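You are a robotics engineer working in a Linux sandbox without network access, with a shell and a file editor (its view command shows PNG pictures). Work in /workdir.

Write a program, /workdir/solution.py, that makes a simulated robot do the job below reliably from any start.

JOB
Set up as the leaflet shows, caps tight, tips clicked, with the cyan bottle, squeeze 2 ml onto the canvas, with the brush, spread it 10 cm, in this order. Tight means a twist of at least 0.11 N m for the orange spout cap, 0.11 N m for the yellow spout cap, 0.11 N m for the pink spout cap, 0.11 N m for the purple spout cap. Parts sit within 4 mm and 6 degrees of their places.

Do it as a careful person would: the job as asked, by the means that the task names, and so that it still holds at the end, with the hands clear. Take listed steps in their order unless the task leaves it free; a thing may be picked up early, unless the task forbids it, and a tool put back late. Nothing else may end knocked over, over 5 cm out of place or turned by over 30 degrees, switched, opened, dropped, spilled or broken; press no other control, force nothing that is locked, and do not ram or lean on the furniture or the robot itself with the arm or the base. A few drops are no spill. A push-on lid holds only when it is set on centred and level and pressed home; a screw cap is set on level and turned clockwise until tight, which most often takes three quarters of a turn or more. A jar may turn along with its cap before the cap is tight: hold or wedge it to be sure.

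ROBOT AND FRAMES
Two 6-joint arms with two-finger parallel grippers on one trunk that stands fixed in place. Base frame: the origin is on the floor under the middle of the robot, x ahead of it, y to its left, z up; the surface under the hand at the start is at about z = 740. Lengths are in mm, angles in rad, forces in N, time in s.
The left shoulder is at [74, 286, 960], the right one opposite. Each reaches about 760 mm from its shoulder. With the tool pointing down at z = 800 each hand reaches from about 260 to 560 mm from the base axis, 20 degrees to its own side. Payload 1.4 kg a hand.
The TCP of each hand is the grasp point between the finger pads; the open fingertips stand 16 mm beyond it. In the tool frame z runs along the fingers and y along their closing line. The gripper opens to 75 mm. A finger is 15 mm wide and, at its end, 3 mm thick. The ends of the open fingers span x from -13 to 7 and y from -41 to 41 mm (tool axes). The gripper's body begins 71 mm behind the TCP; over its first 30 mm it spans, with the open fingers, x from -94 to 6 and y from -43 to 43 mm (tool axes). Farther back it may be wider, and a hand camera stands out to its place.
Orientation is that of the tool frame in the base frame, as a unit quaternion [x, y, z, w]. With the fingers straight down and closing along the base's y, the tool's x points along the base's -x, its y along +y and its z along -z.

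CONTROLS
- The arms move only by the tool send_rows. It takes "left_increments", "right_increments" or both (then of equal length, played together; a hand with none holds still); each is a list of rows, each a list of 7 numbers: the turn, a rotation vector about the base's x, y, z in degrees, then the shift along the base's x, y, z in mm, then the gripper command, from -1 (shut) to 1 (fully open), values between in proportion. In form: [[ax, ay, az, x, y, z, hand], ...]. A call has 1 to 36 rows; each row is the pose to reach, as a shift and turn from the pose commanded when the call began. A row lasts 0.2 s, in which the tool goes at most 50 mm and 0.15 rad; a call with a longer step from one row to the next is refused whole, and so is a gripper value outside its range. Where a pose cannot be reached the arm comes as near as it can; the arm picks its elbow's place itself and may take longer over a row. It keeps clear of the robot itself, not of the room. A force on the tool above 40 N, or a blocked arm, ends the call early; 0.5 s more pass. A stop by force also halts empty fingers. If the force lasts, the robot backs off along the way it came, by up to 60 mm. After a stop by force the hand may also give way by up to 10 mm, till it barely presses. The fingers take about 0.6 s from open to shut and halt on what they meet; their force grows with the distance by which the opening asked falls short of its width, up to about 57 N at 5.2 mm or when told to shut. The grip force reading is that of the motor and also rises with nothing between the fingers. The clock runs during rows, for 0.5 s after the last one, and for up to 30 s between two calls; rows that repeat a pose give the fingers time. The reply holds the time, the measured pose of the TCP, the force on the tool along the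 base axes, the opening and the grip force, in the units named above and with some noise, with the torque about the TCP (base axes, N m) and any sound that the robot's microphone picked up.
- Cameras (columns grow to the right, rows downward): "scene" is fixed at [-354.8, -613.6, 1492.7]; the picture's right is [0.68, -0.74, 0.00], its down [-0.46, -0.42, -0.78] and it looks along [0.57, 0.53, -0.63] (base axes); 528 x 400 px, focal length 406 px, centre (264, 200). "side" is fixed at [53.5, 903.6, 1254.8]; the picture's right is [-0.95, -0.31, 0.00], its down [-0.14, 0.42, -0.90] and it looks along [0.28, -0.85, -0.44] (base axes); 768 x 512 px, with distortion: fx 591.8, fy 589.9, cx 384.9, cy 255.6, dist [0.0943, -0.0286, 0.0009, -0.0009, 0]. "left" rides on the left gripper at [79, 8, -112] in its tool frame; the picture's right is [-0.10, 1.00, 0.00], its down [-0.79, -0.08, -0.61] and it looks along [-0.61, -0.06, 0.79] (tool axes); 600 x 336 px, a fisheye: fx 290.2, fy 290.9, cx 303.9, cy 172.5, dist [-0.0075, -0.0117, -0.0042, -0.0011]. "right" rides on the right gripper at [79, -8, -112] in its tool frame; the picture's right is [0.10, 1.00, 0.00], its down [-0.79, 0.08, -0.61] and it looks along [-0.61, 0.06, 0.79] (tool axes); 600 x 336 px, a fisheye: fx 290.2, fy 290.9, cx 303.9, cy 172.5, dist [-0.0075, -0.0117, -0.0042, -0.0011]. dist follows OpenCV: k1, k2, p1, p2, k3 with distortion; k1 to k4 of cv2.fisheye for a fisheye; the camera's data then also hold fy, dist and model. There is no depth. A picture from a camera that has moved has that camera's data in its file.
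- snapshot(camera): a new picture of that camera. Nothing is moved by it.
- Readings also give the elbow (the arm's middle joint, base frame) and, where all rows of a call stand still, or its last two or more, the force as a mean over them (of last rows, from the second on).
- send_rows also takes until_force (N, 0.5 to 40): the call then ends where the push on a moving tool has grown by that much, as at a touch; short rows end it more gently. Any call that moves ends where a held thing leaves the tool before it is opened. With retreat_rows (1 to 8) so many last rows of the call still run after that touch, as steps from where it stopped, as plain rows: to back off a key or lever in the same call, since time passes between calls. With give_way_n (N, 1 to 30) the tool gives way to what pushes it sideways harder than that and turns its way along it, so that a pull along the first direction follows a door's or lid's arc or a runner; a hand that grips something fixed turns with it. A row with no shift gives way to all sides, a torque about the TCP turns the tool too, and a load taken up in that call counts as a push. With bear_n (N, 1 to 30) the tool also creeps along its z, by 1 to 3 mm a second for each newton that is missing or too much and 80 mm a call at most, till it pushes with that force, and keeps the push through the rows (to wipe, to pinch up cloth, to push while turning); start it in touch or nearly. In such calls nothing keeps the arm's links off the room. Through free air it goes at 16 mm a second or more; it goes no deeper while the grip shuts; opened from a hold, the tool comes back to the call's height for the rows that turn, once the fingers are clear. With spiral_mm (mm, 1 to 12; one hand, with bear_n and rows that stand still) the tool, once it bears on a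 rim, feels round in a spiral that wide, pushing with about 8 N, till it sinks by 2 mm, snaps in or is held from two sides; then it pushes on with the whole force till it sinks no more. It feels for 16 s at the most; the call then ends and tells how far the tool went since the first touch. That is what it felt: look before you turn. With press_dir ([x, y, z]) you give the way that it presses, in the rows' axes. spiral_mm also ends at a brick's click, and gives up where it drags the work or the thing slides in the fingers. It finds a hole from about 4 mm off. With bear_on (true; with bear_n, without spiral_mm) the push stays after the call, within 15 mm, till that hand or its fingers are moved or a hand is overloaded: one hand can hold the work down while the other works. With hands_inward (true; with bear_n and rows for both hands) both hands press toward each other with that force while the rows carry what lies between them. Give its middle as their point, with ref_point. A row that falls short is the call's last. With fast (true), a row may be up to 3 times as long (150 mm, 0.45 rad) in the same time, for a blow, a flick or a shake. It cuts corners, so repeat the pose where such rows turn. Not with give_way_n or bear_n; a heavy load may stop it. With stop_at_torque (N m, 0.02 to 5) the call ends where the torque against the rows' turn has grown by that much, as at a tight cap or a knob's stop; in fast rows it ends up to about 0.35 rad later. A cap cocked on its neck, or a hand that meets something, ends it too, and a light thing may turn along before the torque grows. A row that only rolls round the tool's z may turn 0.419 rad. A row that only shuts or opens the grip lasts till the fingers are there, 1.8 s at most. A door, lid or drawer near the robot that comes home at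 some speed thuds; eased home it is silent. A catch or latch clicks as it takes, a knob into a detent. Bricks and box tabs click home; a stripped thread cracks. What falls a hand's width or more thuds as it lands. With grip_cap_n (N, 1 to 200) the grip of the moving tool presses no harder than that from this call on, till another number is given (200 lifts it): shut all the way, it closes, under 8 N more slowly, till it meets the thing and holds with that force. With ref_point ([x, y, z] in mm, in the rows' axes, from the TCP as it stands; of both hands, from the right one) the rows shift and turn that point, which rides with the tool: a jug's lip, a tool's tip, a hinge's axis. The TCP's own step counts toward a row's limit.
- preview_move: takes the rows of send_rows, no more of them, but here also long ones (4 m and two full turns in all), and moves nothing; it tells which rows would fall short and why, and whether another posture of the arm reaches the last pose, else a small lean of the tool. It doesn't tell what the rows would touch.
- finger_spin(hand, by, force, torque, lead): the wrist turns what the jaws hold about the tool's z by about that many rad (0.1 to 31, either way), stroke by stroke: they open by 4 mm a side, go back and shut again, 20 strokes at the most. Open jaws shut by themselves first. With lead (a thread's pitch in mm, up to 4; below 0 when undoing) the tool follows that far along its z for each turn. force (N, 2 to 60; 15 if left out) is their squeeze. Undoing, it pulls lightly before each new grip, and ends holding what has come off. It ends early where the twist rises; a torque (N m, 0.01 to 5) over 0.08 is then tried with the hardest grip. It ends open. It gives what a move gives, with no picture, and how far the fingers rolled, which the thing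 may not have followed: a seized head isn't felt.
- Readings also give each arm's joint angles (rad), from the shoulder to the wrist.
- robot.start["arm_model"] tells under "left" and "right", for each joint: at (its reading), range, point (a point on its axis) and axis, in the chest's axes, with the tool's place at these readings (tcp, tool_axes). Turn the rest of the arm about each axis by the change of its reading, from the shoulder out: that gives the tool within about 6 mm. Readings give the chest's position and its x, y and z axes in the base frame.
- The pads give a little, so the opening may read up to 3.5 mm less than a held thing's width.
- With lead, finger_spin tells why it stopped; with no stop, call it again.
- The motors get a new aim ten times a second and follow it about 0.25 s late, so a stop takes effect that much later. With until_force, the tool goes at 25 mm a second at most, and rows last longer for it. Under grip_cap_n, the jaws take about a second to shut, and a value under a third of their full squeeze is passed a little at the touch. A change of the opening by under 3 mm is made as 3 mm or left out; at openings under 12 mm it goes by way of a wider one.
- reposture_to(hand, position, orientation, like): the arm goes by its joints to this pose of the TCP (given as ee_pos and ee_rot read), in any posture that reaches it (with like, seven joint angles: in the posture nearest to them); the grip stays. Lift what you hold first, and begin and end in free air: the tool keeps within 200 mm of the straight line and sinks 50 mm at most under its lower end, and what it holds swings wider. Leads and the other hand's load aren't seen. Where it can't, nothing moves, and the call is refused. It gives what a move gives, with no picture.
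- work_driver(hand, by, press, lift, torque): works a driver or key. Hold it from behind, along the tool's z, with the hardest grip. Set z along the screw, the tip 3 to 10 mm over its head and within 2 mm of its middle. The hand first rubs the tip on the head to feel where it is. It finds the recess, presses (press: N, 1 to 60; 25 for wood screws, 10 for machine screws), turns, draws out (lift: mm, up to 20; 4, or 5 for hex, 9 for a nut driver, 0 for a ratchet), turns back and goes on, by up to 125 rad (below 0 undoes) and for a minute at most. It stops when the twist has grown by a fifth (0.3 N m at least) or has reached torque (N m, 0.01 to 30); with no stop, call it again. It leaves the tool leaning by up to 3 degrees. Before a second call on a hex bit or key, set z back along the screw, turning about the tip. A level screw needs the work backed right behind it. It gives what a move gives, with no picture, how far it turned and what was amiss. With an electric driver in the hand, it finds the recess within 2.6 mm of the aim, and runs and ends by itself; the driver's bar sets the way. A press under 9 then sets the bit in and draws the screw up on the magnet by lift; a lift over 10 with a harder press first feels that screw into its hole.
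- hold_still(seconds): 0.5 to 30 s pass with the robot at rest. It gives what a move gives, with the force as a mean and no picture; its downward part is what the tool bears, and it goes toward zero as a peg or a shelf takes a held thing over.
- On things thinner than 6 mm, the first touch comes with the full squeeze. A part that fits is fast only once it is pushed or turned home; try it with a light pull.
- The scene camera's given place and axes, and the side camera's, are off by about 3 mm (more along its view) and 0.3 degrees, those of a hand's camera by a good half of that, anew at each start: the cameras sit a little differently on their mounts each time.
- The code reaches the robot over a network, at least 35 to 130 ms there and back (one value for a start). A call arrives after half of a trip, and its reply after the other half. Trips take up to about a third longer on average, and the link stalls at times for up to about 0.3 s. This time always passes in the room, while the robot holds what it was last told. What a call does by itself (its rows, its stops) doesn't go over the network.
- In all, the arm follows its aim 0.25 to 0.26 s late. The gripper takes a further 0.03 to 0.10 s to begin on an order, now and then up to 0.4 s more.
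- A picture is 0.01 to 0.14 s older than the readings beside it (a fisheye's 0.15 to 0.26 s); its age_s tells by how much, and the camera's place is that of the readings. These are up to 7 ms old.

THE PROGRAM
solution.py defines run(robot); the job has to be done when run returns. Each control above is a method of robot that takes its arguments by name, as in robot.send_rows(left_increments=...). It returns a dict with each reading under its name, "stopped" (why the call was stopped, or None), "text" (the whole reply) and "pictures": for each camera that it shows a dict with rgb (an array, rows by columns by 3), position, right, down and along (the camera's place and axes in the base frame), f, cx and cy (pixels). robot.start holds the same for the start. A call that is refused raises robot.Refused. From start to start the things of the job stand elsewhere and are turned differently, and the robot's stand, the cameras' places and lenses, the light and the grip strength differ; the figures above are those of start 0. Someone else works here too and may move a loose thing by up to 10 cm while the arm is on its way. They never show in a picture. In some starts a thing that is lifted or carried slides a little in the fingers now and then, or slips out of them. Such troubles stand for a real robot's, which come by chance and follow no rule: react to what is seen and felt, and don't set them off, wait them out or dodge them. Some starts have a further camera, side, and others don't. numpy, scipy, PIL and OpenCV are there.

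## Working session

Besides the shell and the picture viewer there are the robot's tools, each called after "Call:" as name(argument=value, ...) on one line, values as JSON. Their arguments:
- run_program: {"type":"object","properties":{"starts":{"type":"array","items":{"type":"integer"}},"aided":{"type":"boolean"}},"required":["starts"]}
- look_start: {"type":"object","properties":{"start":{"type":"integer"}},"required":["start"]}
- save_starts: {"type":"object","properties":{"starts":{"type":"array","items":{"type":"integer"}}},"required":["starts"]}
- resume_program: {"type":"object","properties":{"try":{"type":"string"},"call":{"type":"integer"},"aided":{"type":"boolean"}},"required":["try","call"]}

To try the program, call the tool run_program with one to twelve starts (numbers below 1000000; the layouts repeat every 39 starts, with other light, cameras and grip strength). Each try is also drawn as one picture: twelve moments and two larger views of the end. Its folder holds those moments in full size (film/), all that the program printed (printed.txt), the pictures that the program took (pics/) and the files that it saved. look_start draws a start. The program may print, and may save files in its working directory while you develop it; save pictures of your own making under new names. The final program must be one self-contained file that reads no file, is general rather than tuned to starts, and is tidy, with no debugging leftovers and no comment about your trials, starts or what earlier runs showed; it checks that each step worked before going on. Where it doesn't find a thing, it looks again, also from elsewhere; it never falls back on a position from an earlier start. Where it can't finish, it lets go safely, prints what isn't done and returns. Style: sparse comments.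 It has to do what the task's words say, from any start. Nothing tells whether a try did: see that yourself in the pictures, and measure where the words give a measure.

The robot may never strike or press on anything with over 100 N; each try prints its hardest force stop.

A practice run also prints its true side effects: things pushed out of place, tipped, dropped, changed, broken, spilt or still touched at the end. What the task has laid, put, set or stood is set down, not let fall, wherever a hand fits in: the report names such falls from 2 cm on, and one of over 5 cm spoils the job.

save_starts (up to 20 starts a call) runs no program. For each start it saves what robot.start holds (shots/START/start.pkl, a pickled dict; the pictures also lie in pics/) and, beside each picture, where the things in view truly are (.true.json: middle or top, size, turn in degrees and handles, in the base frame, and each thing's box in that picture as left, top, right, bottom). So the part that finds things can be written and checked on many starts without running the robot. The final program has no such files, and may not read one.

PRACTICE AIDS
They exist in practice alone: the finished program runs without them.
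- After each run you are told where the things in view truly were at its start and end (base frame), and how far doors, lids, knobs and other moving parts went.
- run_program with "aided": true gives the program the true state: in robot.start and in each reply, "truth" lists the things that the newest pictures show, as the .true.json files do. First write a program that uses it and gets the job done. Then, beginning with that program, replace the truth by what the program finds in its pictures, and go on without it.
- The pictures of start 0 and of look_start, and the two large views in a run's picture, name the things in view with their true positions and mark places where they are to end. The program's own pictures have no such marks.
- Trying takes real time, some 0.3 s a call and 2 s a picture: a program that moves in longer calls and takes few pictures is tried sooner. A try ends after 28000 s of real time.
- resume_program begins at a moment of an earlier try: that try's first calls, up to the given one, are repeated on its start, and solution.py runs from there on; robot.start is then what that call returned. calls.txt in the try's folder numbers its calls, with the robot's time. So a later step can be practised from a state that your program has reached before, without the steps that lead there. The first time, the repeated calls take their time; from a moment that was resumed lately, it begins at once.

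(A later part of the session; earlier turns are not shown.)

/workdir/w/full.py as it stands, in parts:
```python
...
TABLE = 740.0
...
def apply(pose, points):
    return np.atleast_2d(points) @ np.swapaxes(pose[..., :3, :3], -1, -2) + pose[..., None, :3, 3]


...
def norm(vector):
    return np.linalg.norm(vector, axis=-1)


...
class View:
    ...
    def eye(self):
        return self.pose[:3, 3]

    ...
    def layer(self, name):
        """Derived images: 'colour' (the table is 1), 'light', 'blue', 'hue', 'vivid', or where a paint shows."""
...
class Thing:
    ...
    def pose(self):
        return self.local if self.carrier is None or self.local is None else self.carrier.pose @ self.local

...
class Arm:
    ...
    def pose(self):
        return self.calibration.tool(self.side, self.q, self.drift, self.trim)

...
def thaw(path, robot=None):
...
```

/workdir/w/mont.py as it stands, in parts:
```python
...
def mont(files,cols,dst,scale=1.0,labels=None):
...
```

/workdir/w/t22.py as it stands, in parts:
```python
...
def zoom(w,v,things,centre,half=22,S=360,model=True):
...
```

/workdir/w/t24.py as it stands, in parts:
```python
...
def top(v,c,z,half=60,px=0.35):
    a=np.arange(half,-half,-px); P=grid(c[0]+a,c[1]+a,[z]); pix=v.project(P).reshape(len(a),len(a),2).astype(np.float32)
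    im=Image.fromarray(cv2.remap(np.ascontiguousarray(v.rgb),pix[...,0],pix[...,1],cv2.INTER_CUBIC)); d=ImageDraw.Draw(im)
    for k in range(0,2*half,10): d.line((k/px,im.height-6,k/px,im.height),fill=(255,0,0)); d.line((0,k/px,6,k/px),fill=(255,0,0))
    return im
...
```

View /workdir/w/a.png

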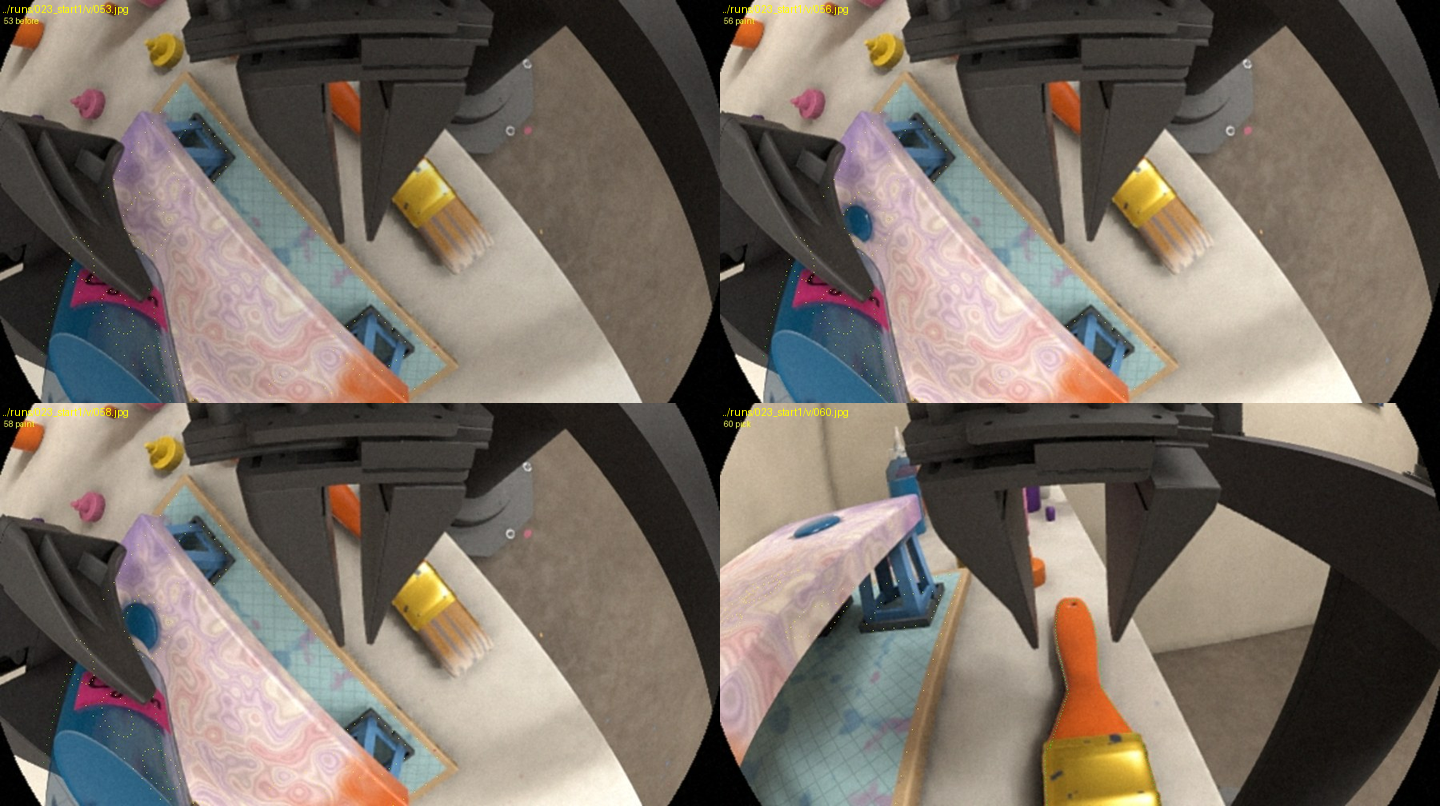

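View /workdir/w/b.png

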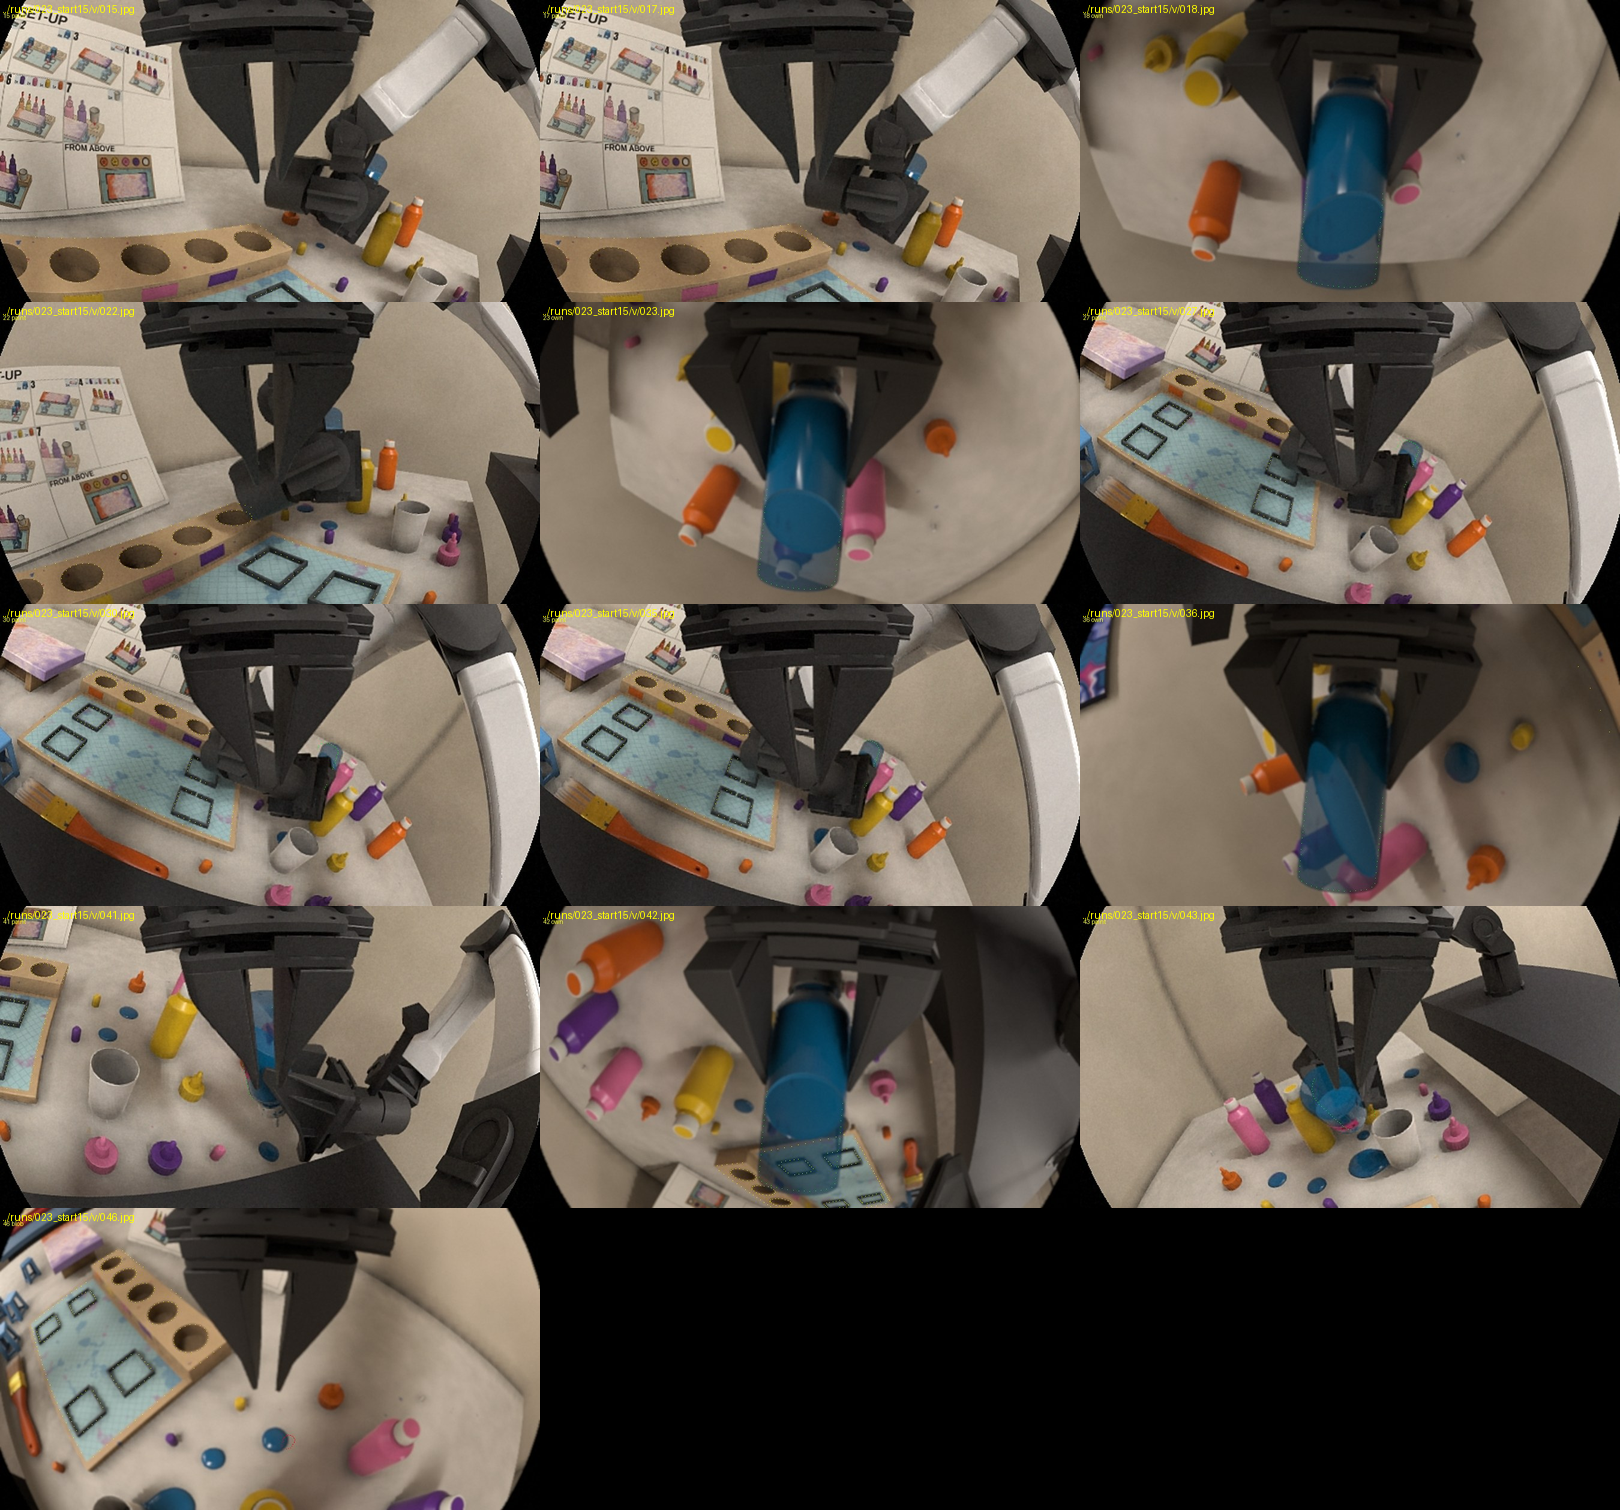

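```bash
cd /workdir/w; cat dumpv.py t24.py t22.py | head -90; cat ../runs/023_start1/calls.txt | tail -5
```

```text
"""replay a run with its own code and dump every view (with the world)"""
import sys,os,pickle,types,cv2
run=sys.argv[1]
M=types.ModuleType('sol'); sys.modules['sol']=M
exec(open(f'/workdir/runs/{run}/solution.py').read(),M.__dict__)
R=[]
with open(f'/workdir/runs/{run}/replies.pkl','rb') as f:
    while True:
        try: R.append(pickle.load(f))
        except EOFError: break
class Replay:
    class Refused(Exception): pass
    def __init__(self): self.start=R[0][2]; self.i=1
    def __getattr__(self,name):
        if name.startswith('__'): raise AttributeError(name)
        def call(**kw):
            n,k,r=R[self.i]; self.i+=1; assert n==name,(n,name,self.i)
            r=dict(r); r['pictures']={c:dict(p,rgb=cv2.imdecode(p['rgb'],1)) for c,p in r['pictures'].items()}
            return r
        return call
d=f'/tmp/dump/{run}'; os.makedirs(d,exist_ok=True); os.chdir(d)
M.DEV.draw=lambda *a,**k:None; M.Counting.keep=lambda *a:None
old=M.DEV.viewed
def viewed(w,v):
    old(w,v); c=v.cache; v.cache={}
    pickle.dump(dict(state=M.freeze((w,v)),calls=M.DEV.calls,n=M.DEV.n),open(f'v{M.DEV.n:03d}.pkl','wb')); v.cache=c
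M.DEV.viewed=viewed
try: M.run(Replay())
except Exception as e: print(run,'ended',repr(e))
from dev import *
def top(v,c,z,half=60,px=0.35):
    a=np.arange(half,-half,-px); P=grid(c[0]+a,c[1]+a,[z]); pix=v.project(P).reshape(len(a),len(a),2).astype(np.float32)
    im=Image.fromarray(cv2.remap(np.ascontiguousarray(v.rgb),pix[...,0],pix[...,1],cv2.INTER_CUBIC)); d=ImageDraw.Draw(im)
    for k in range(0,2*half,10): d.line((k/px,im.height-6,k/px,im.height),fill=(255,0,0)); d.line((0,k/px,6,k/px),fill=(255,0,0))
    return im
if __name__=='__main__':
    ims=[];L=[]
    for s,c,ns in ((27,(470,-290),(13,16,17,18,22)),(15,(430,-235),(13,15,16,17,20)),(35,(470,-357),(13,15,16,17,21))):
        for n in ns:
            w,v=thaw(f'/tmp/dump/022_start{s}/v{n:03d}.pkl'); ims.append(top(v,c,TABLE+2)); L.append(f'{s} {n}')
    mont(ims,5,'a.png',labels=L)
from dev import *
def zoom(w,v,things,centre,half=22,S=360,model=True):
    c=v.project(centre[None])[0]; r=half/norm(centre-v.eye)*v.focal[0]*1.1
    up=v.project(centre[None]+(0,0,5))[0]-c; up/=norm(up); s=S/2/r
    R=np.array([[-up[1],up[0]],[-up[0],-up[1]]])*s; M=np.c_[R,S/2-R@c]
    im=Image.fromarray(cv2.warpAffine(np.ascontiguousarray(v.rgb),M,(S,S),flags=cv2.INTER_CUBIC)); d=ImageDraw.Draw(im)
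    if model:
        for t in things:
            for paint,pts,n,dep in outline(v,t,t.pose,w.standing()):
                for x,y in v.project(apply(t.pose,pts))@R.T+M[:,2]: d.ellipse((x-1,y-1,x+1,y+1),fill=(0,255,0))
            for e in thing_edges(v,t,t.pose,w.standing(),2):
                x,y=R@e[3:5]+M[:,2]; d.ellipse((x-1,y-1,x+1,y+1),fill=(255,0,0) if t.paint!='pink' else (0,0,255))
    d.text((3,S-14),'%.2f mm/px'%(norm(centre-v.eye)/v.focal[0]),fill=(255,255,0))
    return im
def refresh(w):
    for t in w.things:
        n=Thing(t.name,t.kind,t.paint); keep={k:getattr(t,k) for k in('carrier','local','doubt','lost')}; t.__dict__.update(n.__dict__); t.__dict__.update(keep)
if __name__=='__main__':
    os.makedirs('/tmp/rp',exist_ok=True); os.chdir('/tmp/rp'); DEV.draw=lambda *a,**k:None
    ims=[]
    for run,g in (('021_start1',122),('021_start5',138),('021_start27',112)):
        w,doubts,views=thaw(f'/tmp/dump/{run}/g{g:04d}.pkl'); refresh(w)
        w.gauge(doubts,views); things=list(doubts); tip=things[-1]
        for v in views:
            c=tip.pose[:3,3]-(0,0,8)
            ims+=[zoom(w,v,things,c,28,model=False),zoom(w,v,things,c,28)]
    mont(ims,4,'/workdir/w/a.png')
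166 368.2 s send_rows
167 369.8 s send_rows
168 370.8 s send_rows
169 371.9 s send_rows
170 373.5 s send_rows
```

```bash
cd /workdir/w; (python dumpv.py 023_start1; python dumpv.py 023_start23) & (python dumpv.py 023_start15;  python dumpv.py 023_start6); wait
cat > t27.py <<'E'
from t24 import *
from t22 import zoom
ims=[];L=[]
for n in (56,58,59,60):
    w,v=thaw(f'/tmp/dump/023_start1/v{n:03d}.pkl'); c=apply(w.canvas.pose,(-13,-76,17.6))[0]
    ims.append(top(v,c,c[2]+1,45,0.25)); ims.append(zoom(w,v,[],c,30)); L+=[str(n)]*2
for n,c in ((46,(504,-243)),(46,(438,-208)),(43,(365,-215)),(46,(365,-215)),(41,(247,-407)),(44,(365,-215)),(45,(365,-215)),(43,(340,-270))):
    w,v=thaw(f'/tmp/dump/023_start15/v{n:03d}.pkl'); ims.append(top(v,c,TABLE+1,45,0.25)); L.append(f'15 {n} h{v.eye[2]-740:.0f} d{norm(v.eye[:2]-c):.0f}')
mont(ims,4,'a.png',labels=L)
E
python t27.py
```

```text
023_start1 ended Failed('the fingers missed the brush')
023_start23 ended Failed('the riser does not go into its place')
023_start6 ended Failed('the pink cap is not in its place')
```

View /workdir/w/a.png

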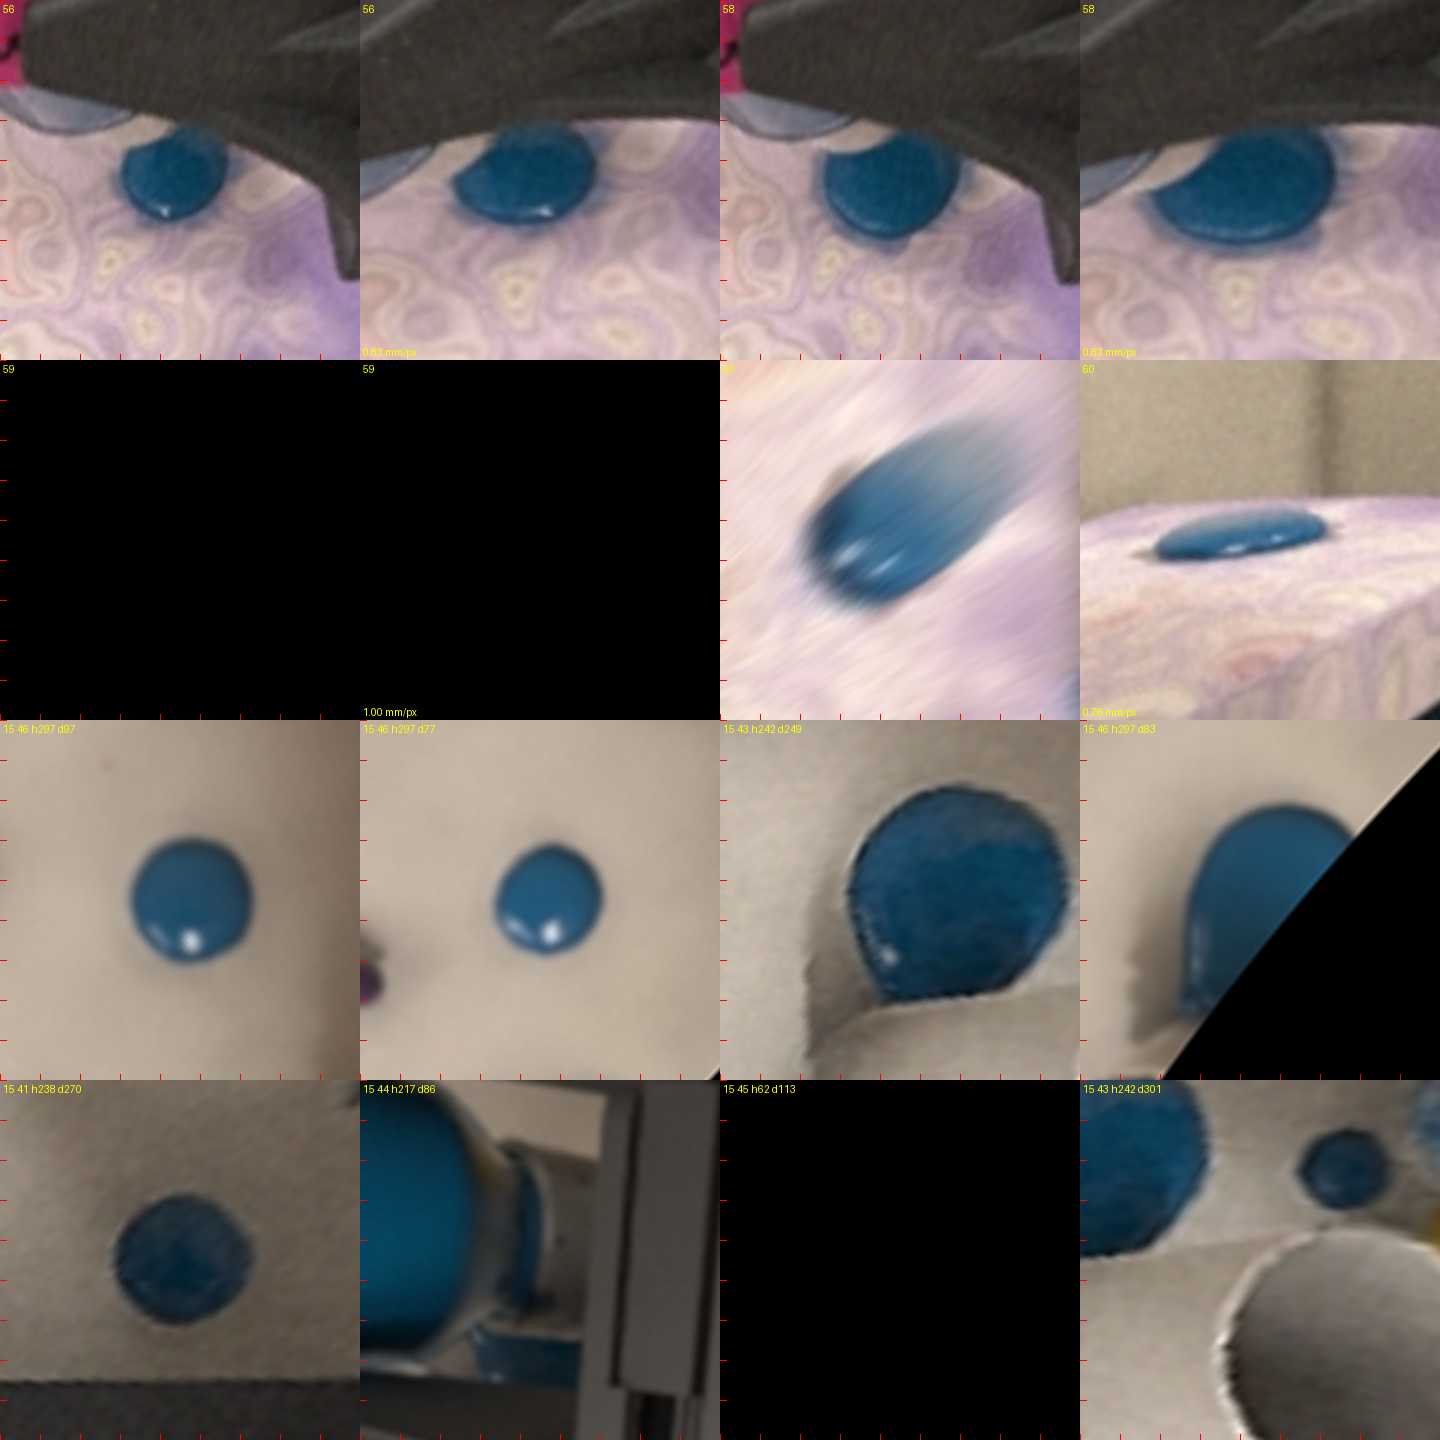

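```bash
cd /workdir/runs; grep -v "view \|tray \|viewpoints" 023_start23/log.txt | tail -75 | cut -c1-190; for d in 02[123]_start*; do echo -n "$d "; grep "'grip_cap_n': 200" $d/log.txt | grep -o "gf [0-9.]*" | sort -k2 -n | tail -1; echo; done | grep gf
```

```text
[92 t204 c50]    gauge riser [-0.05 -0.24 -0.1  -0.03 -0.1  -0.31] [0.38 0.27 0.29 0.23 0.4  0.29]
[92 t204 c50]    gauge right [ 0.02  0.02  0.04  0.01  0.   -0.  ] [0.43 0.4  0.29 0.06 0.06 0.09]
[92 t204 c50]    gauge left [-0.03 -0.01 -0.12 -0.01 -0.01  0.  ] [0.35 0.39 0.33 0.06 0.08 0.08]
[92 t204 c50] PLACED riser (np.float64(0.6876849794999147), np.float64(195.0)) [-0.05 -0.24 -0.1  -0.03 -0.1  -0.24]
[92 t204 c50] plan riser 2.68 left direct 50.00
[93 t210 c50]   sent l lag [-1.  9. -1. -5.  6. -3.] miss [-0.3  0.4 -2.4] gap 50.30 gf 0.10 F [-0.4, -0.9, 0.3] T [0.0, 0.0, -0.01]  
[94 t210 c51] refit riser 1.00 55.00 [ 0.28  0.06  0.08 -0.    0.    0.52] [0.87 0.51]
[95 t214 c51]   sent l lag [-4. -1. -1.  3.  8. -6.] miss [-0.3 -0.6  0.5] gap 50.30 gf 0.10 F [-0.3, -0.2, -0.4] T [0.03, 0.01, 0.02]  
[95 t214 c51] settle [-0.18 -0.62  0.62  0.56 -2.15  4.31]
[96 t216 c51]   sent l lag [ -3.   6.   4. -11.   4.  -2.] miss [-1.  -0.2 -2.1] gap 50.30 gf 0.10 F [-2.8, 0.4, 3.4] T [-0.02, 0.11, 0.03]  
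[96 t216 c51] at grasp [-1.1  -0.21  0.06]
[97 t217 c51]   sent l lag [ -1.   4.   4. -10.   2.  -3.] miss [-0.8  0.  -1.5] gap 35.50 gf 23.00 F [0.26, 0.11, 0.07] T [0.0, 0.06, -0.01] {'grip_cap_n': 25.0} 
[98 t219 c51]   sent l lag [-3. -8. -7.  1.  5. -3.] miss [ 2.4 -1.   4. ] gap 35.50 gf 22.50 F [-0.4, -0.4, -2.2] T [0.04, -0.07, 0.02]  
[99 t222 c51]   sent r lag [-2. -4. -7.  3. -1.  2.] miss [ 0.1 -0.6  2.6] gap 10.50 gf 0.00 F [-0.4, -0.2, -1.2] T [0.03, -0.02, 0.03]  
[100 t227 c51]   sent l lag [-1.  4. -1.  0. -8.  6.] miss [ -46.  -214.9  -70.4] gap 35.50 gf 23.10 F [4.0, -1.1, 0.5] T [0.04, 0.08, 0.07]  
[101 t232 c51]   sent l lag [ -2.   7.   7. -12.  -9.   4.] miss [-1.9 -0.9 -5.6] gap 35.50 gf 23.50 F [0.1, 0.7, -0.4] T [-0.03, 0.05, 0.03]  
[102 t235 c51]   sent r lag [ 2.  8.  3. -6.  9.  1.] miss [-1.   2.2 -3. ] gap 10.50 gf 0.00 F [0.8, -0.6, 0.5] T [-0.02, 0.03, -0.02]  
[104 t235 c52]    gauge riser [-0.03  0.66  0.51  1.77 -0.16  0.06] [0.27 0.36 0.26 0.46 0.18 0.32]
[104 t235 c52]    gauge right [-0.03 -0.02 -0.37  0.02 -0.01 -0.01] [0.42 0.52 0.55 0.09 0.1  0.12]
[104 t235 c52]    gauge left [ 0.15  0.16  0.13 -0.02  0.03 -0.01] [0.39 0.36 0.31 0.09 0.07 0.11]
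[104 t235 c52] measured riser 0.87 154.00 [ 2.61  3.74 33.33] lean 2.29
[105 t240 c52]   sent l lag [  1.  -1.   4. -11.  -3.  -3.] miss [ 0.6 -0.1 -0.4] gap 35.50 gf 23.20 F [-1.3, 0.5, -0.7] T [-0.03, -0.02, 0.0]  
[105 t240 c52] settle [ 0.63 -0.15 -0.35 -7.72 -1.48 -1.6 ]
[107 t240 c52]    gauge riser [ 0.37  0.89 -0.29  2.02 -0.11 -0.01] [0.26 0.35 0.24 0.37 0.18 0.31]
[107 t240 c52]    gauge right [ 0.01 -0.03 -0.24  0.03  0.   -0.02] [0.39 0.49 0.56 0.09 0.09 0.11]
[107 t240 c52]    gauge left [ 0.07  0.08  0.03 -0.03  0.02 -0.  ] [0.35 0.31 0.28 0.09 0.07 0.1 ]
[107 t240 c52] measured riser 0.84 159.00 [ 0.5   0.57 10.52] lean 2.39
[108 t244 c52]   sent l lag [-0.  1. -5.  3. -1.  1.] miss [0.  0.  0.2] gap 35.50 gf 23.60 F [0.6, -0.2, 0.3] T [0.04, 0.03, 0.01]  
[108 t244 c52] settle [ 0.1  -0.02  0.32  0.18 -0.02 -3.16]
[110 t244 c53]    gauge riser [ 0.06  0.14 -0.05  0.86 -0.14  0.28] [0.25 0.35 0.24 0.32 0.18 0.32]
[110 t244 c53]    gauge right [ 0.03  0.01 -0.2   0.04  0.   -0.04] [0.37 0.47 0.55 0.09 0.09 0.11]
[110 t244 c53]    gauge left [ 0.01  0.05  0.01 -0.03  0.01  0.01] [0.34 0.31 0.27 0.09 0.07 0.1 ]
[110 t244 c53] measured riser 0.84 160.00 [-0.31 -1.13 10.52] lean 0.83
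[111 t248 c53]   sent l lag [ 1. -1. -4. -6.  0. -2.] miss [ 2.  -0.5  2.1] gap 35.50 gf 22.90 F [-1.8, 0.9, 0.1] T [0.0, -0.02, -0.03]  
[111 t248 c53] settle [ 2.15 -0.53  2.19 -5.74 -6.85  1.36]
[113 t248 c53]    gauge riser [ 0.02  0.12  0.08  0.01 -0.1   0.12] [0.25 0.35 0.24 0.32 0.17 0.32]
[113 t248 c53]    gauge right [ 0.07 -0.07 -0.17  0.04  0.01 -0.03] [0.36 0.45 0.55 0.09 0.09 0.11]
[113 t248 c53]    gauge left [ 0.02  0.13  0.   -0.03  0.01 -0.  ] [0.33 0.32 0.27 0.09 0.07 0.1 ]
[113 t248 c53] measured riser 0.83 162.00 [-1.7   1.1   8.29] lean 0.31
[114 t252 c53]   sent l lag [-1. 11.  4. -2. 11. -1.] miss [ -2.6   2.8 -10.8] gap 35.50 gf 23.60 F [0.6, 0.7, 1.0] T [0.04, 0.04, 0.0]  
[114 t252 c53] entered 0 [ 2.48 -2.69  7.68]
[115 t253 c53]   sent l lag [ -0.  -6. -16.  12.   9.   1.] miss [ 1.6 -0.1  4.3] gap 35.50 gf 23.10 F [4.5, -2.3, -2.5] T [-0.03, 0.02, -0.04]  
[116 t256 c53]   sent l lag [  0.  -1. -10.   4.  -5.   1.] miss [-0.6 -0.7  1.5] gap 35.50 gf 23.10 F [1.4, -0.8, -0.6] T [0.03, 0.01, 0.01]  
[116 t256 c53] settle [-0.46 -0.78  1.64 -1.91  1.13 -5.08]
[118 t256 c54]    gauge riser [-0.08  0.97  0.18  0.11  0.14  0.11] [0.25 0.35 0.23 0.31 0.17 0.31]
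[118 t256 c54]    gauge right [ 0.09 -0.07 -0.18  0.03  0.   -0.03] [0.35 0.44 0.54 0.09 0.09 0.11]
[118 t256 c54]    gauge left [ 0.02  0.17  0.02 -0.02  0.01 -0.01] [0.31 0.3  0.26 0.09 0.06 0.09]
[118 t256 c54] measured riser 0.84 161.00 [2.14 2.72 8.61] lean 0.32
[119 t260 c54]   sent l lag [-0.  2. -0. -6. -2. -0.] miss [-1.2  0.2 -3.1] gap 35.50 gf 22.90 F [-1.5, 1.0, -0.5] T [0.0, -0.01, 0.03]  
[119 t260 c54] settle [-1.05  0.17 -2.94  1.66  2.06 -1.43]
[121 t260 c54]    gauge riser [-0.13  0.02  0.11  0.04  0.03  0.07] [0.25 0.34 0.23 0.29 0.17 0.31]
[121 t260 c54]    gauge right [-0.   -0.03 -0.21  0.02  0.   -0.02] [0.35 0.44 0.53 0.09 0.08 0.11]
[121 t260 c54]    gauge left [ 0.06  0.07  0.04 -0.02  0.02  0.  ] [0.31 0.31 0.27 0.08 0.06 0.09]
[121 t260 c54] measured riser 0.84 157.00 [ 1.41 -0.56 14.1 ] lean 0.30
[122 t266 c54]   sent l lag [ 0. 10. -9. 12. 12.  3.] miss [-0.2  2.7 -6.5] gap 35.50 gf 22.80 F [-1.3, 1.8, 1.5] T [-0.05, 0.03, 0.0]  
[122 t266 c54] entered 1.80 [ 0.05 -2.65  3.38]
[123 t267 c54]   sent l lag [ -1.  -6. -12.  18.  10.  -2.] miss [0.2 1.  3. ] gap 35.50 gf 22.90 F [3.4, -2.2, -2.1] T [-0.08, -0.03, -0.02]  
[124 t270 c54]   sent l lag [-0. -6.  3. -6. -3. -2.] miss [-0.6  0.1  1.9] gap 35.50 gf 22.90 F [0.1, -0.6, -0.5] T [0.02, 0.03, 0.01]  
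[124 t270 c54] settle [-0.5   0.05  2.01 -2.7  -1.13 -0.32]
[126 t270 c54]    gauge riser [-0.09  0.1   0.02  0.03 -0.12  0.  ] [0.25 0.35 0.23 0.31 0.17 0.32]
[126 t270 c54]    gauge right [ 0.09 -0.06 -0.07  0.03  0.   -0.02] [0.34 0.43 0.53 0.09 0.08 0.11]
[126 t270 c54]    gauge left [-0.01  0.1  -0.01 -0.02  0.   -0.01] [0.31 0.3  0.26 0.09 0.06 0.09]
[126 t270 c54] measured riser 0.82 159.00 [ 0.02 -0.57  8.76] lean 0.16
[127 t276 c54]   sent l lag [-1. 10. -7.  4.  7.  1.] miss [-0.4  1.5 -6.6] gap 35.50 gf 23.80 F [-0.4, 0.5, -0.2] T [0.01, 0.02, -0.02]  
[127 t276 c54] entered 3.00 [ 0.24 -1.38  3.44]
[128 t277 c54]   sent l lag [ -1. -10. -11.  13.   3.  -2.] miss [ 0.6 -0.4  5.8] gap 35.50 gf 23.20 F [-0.5, -0.2, -0.4] T [-0.05, -0.02, -0.01]  
[129 t280 c54]   sent l lag [-0. -4.  5. -5.  4. -3.] miss [-0.4  1.2 -1.4] gap 35.50 gf 23.20 F [-2.2, 1.5, -0.1] T [0.0, -0.03, -0.02]  
[129 t280 c54] settle [-0.25  1.09 -1.22  5.37  1.13  5.17]
[131 t280 c55]    gauge riser [-0.1   0.23  0.05 -0.2   0.06 -0.04] [0.25 0.34 0.23 0.29 0.16 0.31]
[131 t280 c55]    gauge right [ 0.09 -0.1  -0.15  0.03  0.   -0.02] [0.34 0.42 0.53 0.09 0.08 0.11]
[131 t280 c55]    gauge left [ 0.03  0.15  0.01 -0.02  0.01 -0.01] [0.31 0.29 0.26 0.08 0.06 0.09]
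[131 t280 c55] measured riser 0.84 158.00 [ 1.55 -0.91 11.98] lean 0.59
[132 t286 c55]   sent l lag [ 1.  8.  3. -4. 11. -1.] miss [ 0.2  2.6 -7.4] gap 35.50 gf 22.70 F [2.3, -1.2, -0.8] T [0.02, 0.08, -0.01]  
[132 t286 c55] entered 4.00 [-0.3  -2.48  4.23]
[133 t287 c55]   sent l lag [ -1. -13.   1.   2.   9.  -5.] miss [0.5 0.2 4.3] gap 35.50 gf 22.90 F [-0.1, 0.1, -0.6] T [-0.03, -0.08, -0.03]  
021_start0 gf 57.00
021_start1 gf 58.50
021_start2 gf 58.00
021_start27 gf 54.00
021_start5 gf 57.20
022_start0 gf 56.40
022_start1 gf 57.90
022_start6 gf 52.60
023_start1 gf 58.20
023_start27 gf 54.50
023_start5 gf 56.90
```

```bash
cd /workdir/runs; grep -v "view \|tray \|viewpoints\|gauge" 023_start6/log.txt | sed -n '/SAVED bottle/,$p' | cut -c1-190; grep "pink cap" 023_start6/log.txt | head -3; grep "pink cap" 02[12]_start6/log.txt | head
```

```text
[45 t112 c52] SAVED bottle call 45
[45 t112 c54] plan pink cap 8.73 right [ 256.37 -179.1 ] 16.00
[46 t118 c54]   sent l lag [ 1. -5.  6.  2.  6. -5.] miss [-2.3  0.1 -0.1] gap 10.00 gf 0.00 F [1.5, 0.6, 1.2] T [0.04, -0.05, 0.03]  
[47 t124 c55]   sent r lag [ 5.  1.  7. -5.  5.  2.] miss [-0.8  2.6 -0.9] gap 45.90 gf 0.00 F [0.1, -0.2, 1.2] T [-0.01, 0.05, 0.0]  
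[48 t124 c55] refit pink cap 1.00 68.00 [ 1.24 -2.48  0.07 -0.    0.    0.  ] [0.75 0.75]
[49 t128 c55]   sent r lag [ 0. -2.  2. -3.  1.  2.] miss [ 0.   0.2 -0.1] gap 45.90 gf 0.20 F [-0.8, 0.5, -0.5] T [-0.03, 0.04, 0.0]  
[49 t128 c55] settle [ 0.06  0.16 -0.05  0.05 -2.12 -2.31]
[50 t130 c55]   sent r lag [-0.  7.  2. -8.  1.  3.] miss [-0.4  0.4 -1.9] gap 45.90 gf 0.00 F [0.0, 1.0, 1.0] T [0.01, 0.04, 0.0]  
[50 t130 c55] at grasp [-0.45  0.42  0.34]
[51 t131 c55]   sent r lag [ 1.  4.  0. -5.  3. -3.] miss [ 0.2  0.4 -0.9] gap 31.10 gf 31.10 F [-0.19, -0.16, 0.85] T [-0.01, -0.02, -0.08] {'grip_cap_n': 30.0} 
[52 t133 c55]   sent r lag [-2. -4. -6.  6.  2. -4.] miss [ 1.3 -1.2  1.7] gap 31.10 gf 31.70 F [0.1, 0.7, -2.3] T [-0.01, -0.06, -0.01]  
[53 t140 c55]   sent r lag [ 2.  6.  1. -3. -3.  5.] miss [-0.9 -0.4 -1.7] gap 31.10 gf 31.50 F [0.0, 0.9, -0.2] T [0.0, 0.03, 0.0]  
[54 t140 c55] measured pink cap 1.00 46.00 [ 1.96 -0.29 25.06] lean 0.20
[55 t144 c55]   sent r lag [ 6. -2.  2. -4.  0.  1.] miss [-0.3  1.2 -0.2] gap 31.10 gf 31.60 F [-0.7, 0.2, -1.7] T [0.06, -0.02, -0.03]  
[55 t144 c55] settle [-0.3   1.24 -0.18  1.98 -2.15  5.32]
[56 t145 c55]   sent r lag [  2.   8.   6. -23.  -2.  -1.] miss [-0.8 -0.4 -2.6] gap 31.10 gf 31.70 F [-0.4, -0.3, 3.2] T [0.0, -0.03, 0.02]  
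[56 t145 c55] down [ 0.77  0.39 -0.42 -0.06 -0.1  -0.08]
[57 t146 c55]   sent r lag [  2.   4.   5. -16.  -1.  -2.] miss [-1.2 -0.6 -0.9] gap 44.00 gf 0.10 F [0.13, 0.1, 0.87] T [-0.02, 0.04, -0.02]  
[58 t148 c55]   sent r lag [ -1. -10.  -3.   7.   0.  -2.] miss [1.3 0.2 3.1] gap 44.00 gf 0.00 F [-1.1, -1.3, -0.1] T [0.01, -0.03, 0.01]  
[59 t150 c55]   sent r lag [ 1. -7. -6.  4.  4.  2.] miss [0.7 1.  3.1] gap 9.60 gf 0.20 F [-0.2, 0.3, -0.8] T [-0.03, -0.02, -0.01]  
[60 t150 c56] refit pink cap 1.00 40.00 [-0.85 -2.34  0.    0.   -0.    0.  ] [0.75 0.76]
[60 t150 c56] plan pink cap 2.08 left direct 37.00
[61 t153 c56]   sent r lag [-1. -5. -6.  2. -5.  1.] miss [ 0.1 -1.3  3. ] gap 9.60 gf 0.00 F [-0.1, 1.2, -1.8] T [0.01, -0.07, -0.03]  
[62 t159 c56]   sent l lag [ -2.   3.   9. -11.  -4.   5.] miss [-1.8  0.4 -2.7] gap 45.90 gf 0.10 F [-0.2, 2.0, 2.0] T [0.08, 0.07, -0.06]  
[63 t159 c56] refit pink cap 0.43 98.00 [-0.7  -1.26  0.2   0.   -0.   -0.  ] [0.72 1.07]
[63 t159 c56] TROUBLE the pink cap is no longer there
[64 t165 c56]   sent l lag [ 3. -8.  5. -2.  2. -3.] miss [-1.5  0.6  0.8] gap 45.90 gf 0.10 F [1.4, -0.2, -0.3] T [-0.02, -0.05, 0.0]  
[65 t167 c56]   sent r lag [ 1.  7. -3.  8.  7. -7.] miss [-1.4  0.6 -0. ] gap 9.60 gf 0.10 F [0.3, -0.2, -0.4] T [-0.02, 0.04, -0.03]  
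[66 t167 c56] seek pink cap (0.88, array([ 255.71, -180.38,  740.  ]))
[66 t167 c56] seek pink cap (0.88, array([ 255.71, -180.38,  740.  ]))
[66 t167 c57] plan pink cap 2.07 left direct 37.00
[67 t170 c57]   sent r lag [-3. -8. -4. -2. -7.  1.] miss [ 0.2 -2.2  3.2] gap 9.60 gf 0.00 F [1.0, 0.9, -1.9] T [0.01, -0.02, 0.01]  
[68 t176 c57]   sent l lag [-4. 10. -5.  2. -3.  6.] miss [-2.3 -0.8 -3.4] gap 45.90 gf 0.00 F [-0.3, 0.3, 0.9] T [0.02, -0.01, 0.01]  
[69 t176 c57] refit pink cap 0.36 96.00 [-0.17 -2.14  0.24  0.   -0.01 -0.  ] [0.73 1.09]
[69 t176 c57] TROUBLE the pink cap is no longer there
[70 t182 c57]   sent l lag [ 0. -9.  5. -1.  5. -8.] miss [-1.5 -0.1  1.1] gap 45.90 gf 0.10 F [-0.1, -0.9, -1.0] T [0.01, -0.08, -0.07]  
[71 t184 c57]   sent r lag [ 7. -2.  9.  0.  1. -0.] miss [-3.1  0.8 -1.2] gap 9.60 gf 0.00 F [-0.4, -0.3, 1.8] T [-0.03, 0.08, -0.05]  
[72 t184 c57] seek pink cap (0.88, array([ 256.04, -180.86,  740.  ]))
[72 t184 c57] seek pink cap (0.88, array([ 256.04, -180.86,  740.  ]))
[72 t184 c57] plan pink cap 2.07 left direct 37.00
[73 t187 c57]   sent r lag [-3. -4. -3. -3. -3.  3.] miss [ 0.5 -1.7  1.9] gap 9.60 gf 0.00 F [-1.4, 1.1, -2.2] T [0.0, -0.05, 0.02]  
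[74 t193 c57]   sent l lag [ -5.  10.   5. -12.  -6.   3.] miss [-3.5 -0.3 -5.4] gap 45.90 gf 0.00 F [2.3, -5.1, -1.3] T [0.13, 0.05, 0.09]  
[75 t193 c58] refit pink cap 0.34 97.00 [ 0.62 -2.29  0.22  0.   -0.   -0.  ] [0.73 1.12]
[75 t193 c58] TROUBLE the pink cap is no longer there
[76 t199 c58]   sent l lag [ 8. -2. -1.  3. -0. -2.] miss [-1.4  1.9  0.8] gap 45.90 gf 0.10 F [4.7, 2.3, 3.1] T [-0.02, 0.08, -0.13]  
[77 t201 c58]   sent r lag [8. 1. 4. 2. 4. 6.] miss [-2.3  1.9 -0.5] gap 9.60 gf 0.10 F [-1.2, -0.4, 0.5] T [-0.03, -0.04, -0.01]  
[78 t201 c58] seek pink cap (0.88, array([ 255.81, -180.46,  740.  ]))
[78 t201 c58] seek pink cap (0.88, array([ 255.81, -180.46,  740.  ]))
[78 t201 c58] plan pink cap 2.07 left direct 37.00
[79 t204 c58]   sent r lag [-4. -4. -7. -1. -5.  0.] miss [ 0.8 -2.2  2.9] gap 9.60 gf 0.00 F [0.3, 0.4, 0.2] T [0.05, 0.01, 0.0]  
[80 t210 c58]   sent l lag [-1. -1.  3. -2. -5. -1.] miss [-1.3  0.1 -0.3] gap 45.90 gf 0.10 F [0.5, -0.1, 0.8] T [0.03, 0.03, 0.04]  
[81 t210 c59] refit pink cap 0.34 99.00 [-0.22 -2.64  0.3   0.    0.   -0.  ] [0.73 1.09]
[81 t210 c59] TROUBLE the pink cap is no longer there
[82 t216 c59]   sent l lag [ 6. -9.  7.  1.  2. -5.] miss [-2.9  0.9  0.5] gap 45.90 gf 0.00 F [0.7, -0.6, 0.2] T [-0.01, -0.08, -0.01]  
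[83 t218 c59]   sent r lag [ 6.  2. -0.  3.  8.  4.] miss [-1.7  2.1  0.2] gap 9.60 gf 0.00 F [-1.2, -0.5, 0.2] T [0.01, -0.03, -0.06]  
[84 t218 c59] seek pink cap (0.88, array([ 255.77, -180.65,  740.  ]))
[84 t218 c59] seek pink cap (0.88, array([ 255.77, -180.65,  740.  ]))
[84 t218 c59] plan pink cap 2.07 left direct 37.00
[85 t221 c59]   sent r lag [ 3. -8. -5. -1. -6.  5.] miss [ 0.3 -0.2  3.6] gap 9.60 gf 0.00 F [-3.7, 0.3, -4.3] T [0.03, -0.04, 0.07]  
[86 t227 c59]   sent l lag [  0.   9.   5. -10.  -9.   9.] miss [-1.3  0.4 -4.7] gap 45.90 gf 0.10 F [2.4, -2.1, 0.5] T [0.07, 0.04, -0.02]  
[87 t227 c59] refit pink cap 0.36 97.00 [-0.58 -2.55  0.31  0.   -0.    0.  ] [0.73 1.1 ]
[87 t227 c59] TROUBLE the pink cap is no longer there
[26 t47 c45] seek pink cap (0.82, array([ 225.32, -349.16,  740.05]))
[26 t47 c50] pink cap (array([ 225.32, -349.16,  740.05]), np.float64(5.700900057631454e-06))
[45 t112 c54] plan pink cap 8.73 right [ 256.37 -179.1 ] 16.00
021_start6/log.txt:[26 t47 c42] seek pink cap (0.89, array([ 225.38, -349.48,  740.05]))
021_start6/log.txt:[26 t47 c46] pink cap (array([ 225.38, -349.48,  740.05]), np.float64(3.3274287942020823e-06))
022_start6/log.txt:[26 t47 c48] seek pink cap (0.84, array([ 226.61, -349.99,  740.07]))
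022_start6/log.txt:[26 t47 c51] pink cap (array([ 226.61, -349.99,  740.07]), np.float64(3.4590628423892215e-06))
```

```bash
cd /workdir/w; grep "view " ../runs/023_start6/log.txt | sed -n '20,30p'; cat > t27.py <<'E'
from t24 import *
from t22 import zoom
ims=[];L=[]
for n in (22,23,24):
    w,v=thaw(f'/tmp/dump/023_start6/v{n:03d}.pkl'); t=w.caps[2]; c=t.pose[:3,3]+(0,0,15)
    ims+=[Image.fromarray(v.rgb).rotate(180),zoom(w,v,[t],c,36,336)]; L+=[f'{n} {v.white}']*2
    ims.append(Image.fromarray((v.layer('pink')*255).astype(np.uint8)).convert('RGB').rotate(180)); L.append('')
mont(ims,3,'a.png',labels=L)
E
python t27.py; R=../runs/023_start23/v; ls $R | tail -12 | tr '\n' ' '
```

```text
[54 t140 c55] view 20 right placed tray [424.98   2.58   0.46]
[60 t150 c55] view 21 right placed tray [425.09   2.73   0.41]
[63 t159 c56] view 22 left - tray [425.09   2.73   0.41]
[66 t167 c56] view 23 right placed tray [424.87   2.75   0.4 ]
[69 t176 c57] view 24 left - tray [424.87   2.75   0.4 ]
[72 t184 c57] view 25 right placed tray [424.83   2.63   0.4 ]
[75 t193 c57] view 26 left - tray [424.83   2.63   0.4 ]
[78 t201 c58] view 27 right placed tray [424.7    2.59   0.4 ]
[81 t210 c58] view 28 left - tray [424.7    2.59   0.4 ]
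[84 t218 c59] view 29 right placed tray [424.59   2.58   0.41]
[87 t227 c59] view 30 left - tray [424.59   2.58   0.41]
043.jpg 044.jpg 045.jpg 046.jpg 047.jpg 048.jpg 049.jpg 050.jpg 051.jpg 052.jpg 053.jpg 054.jpg 
```

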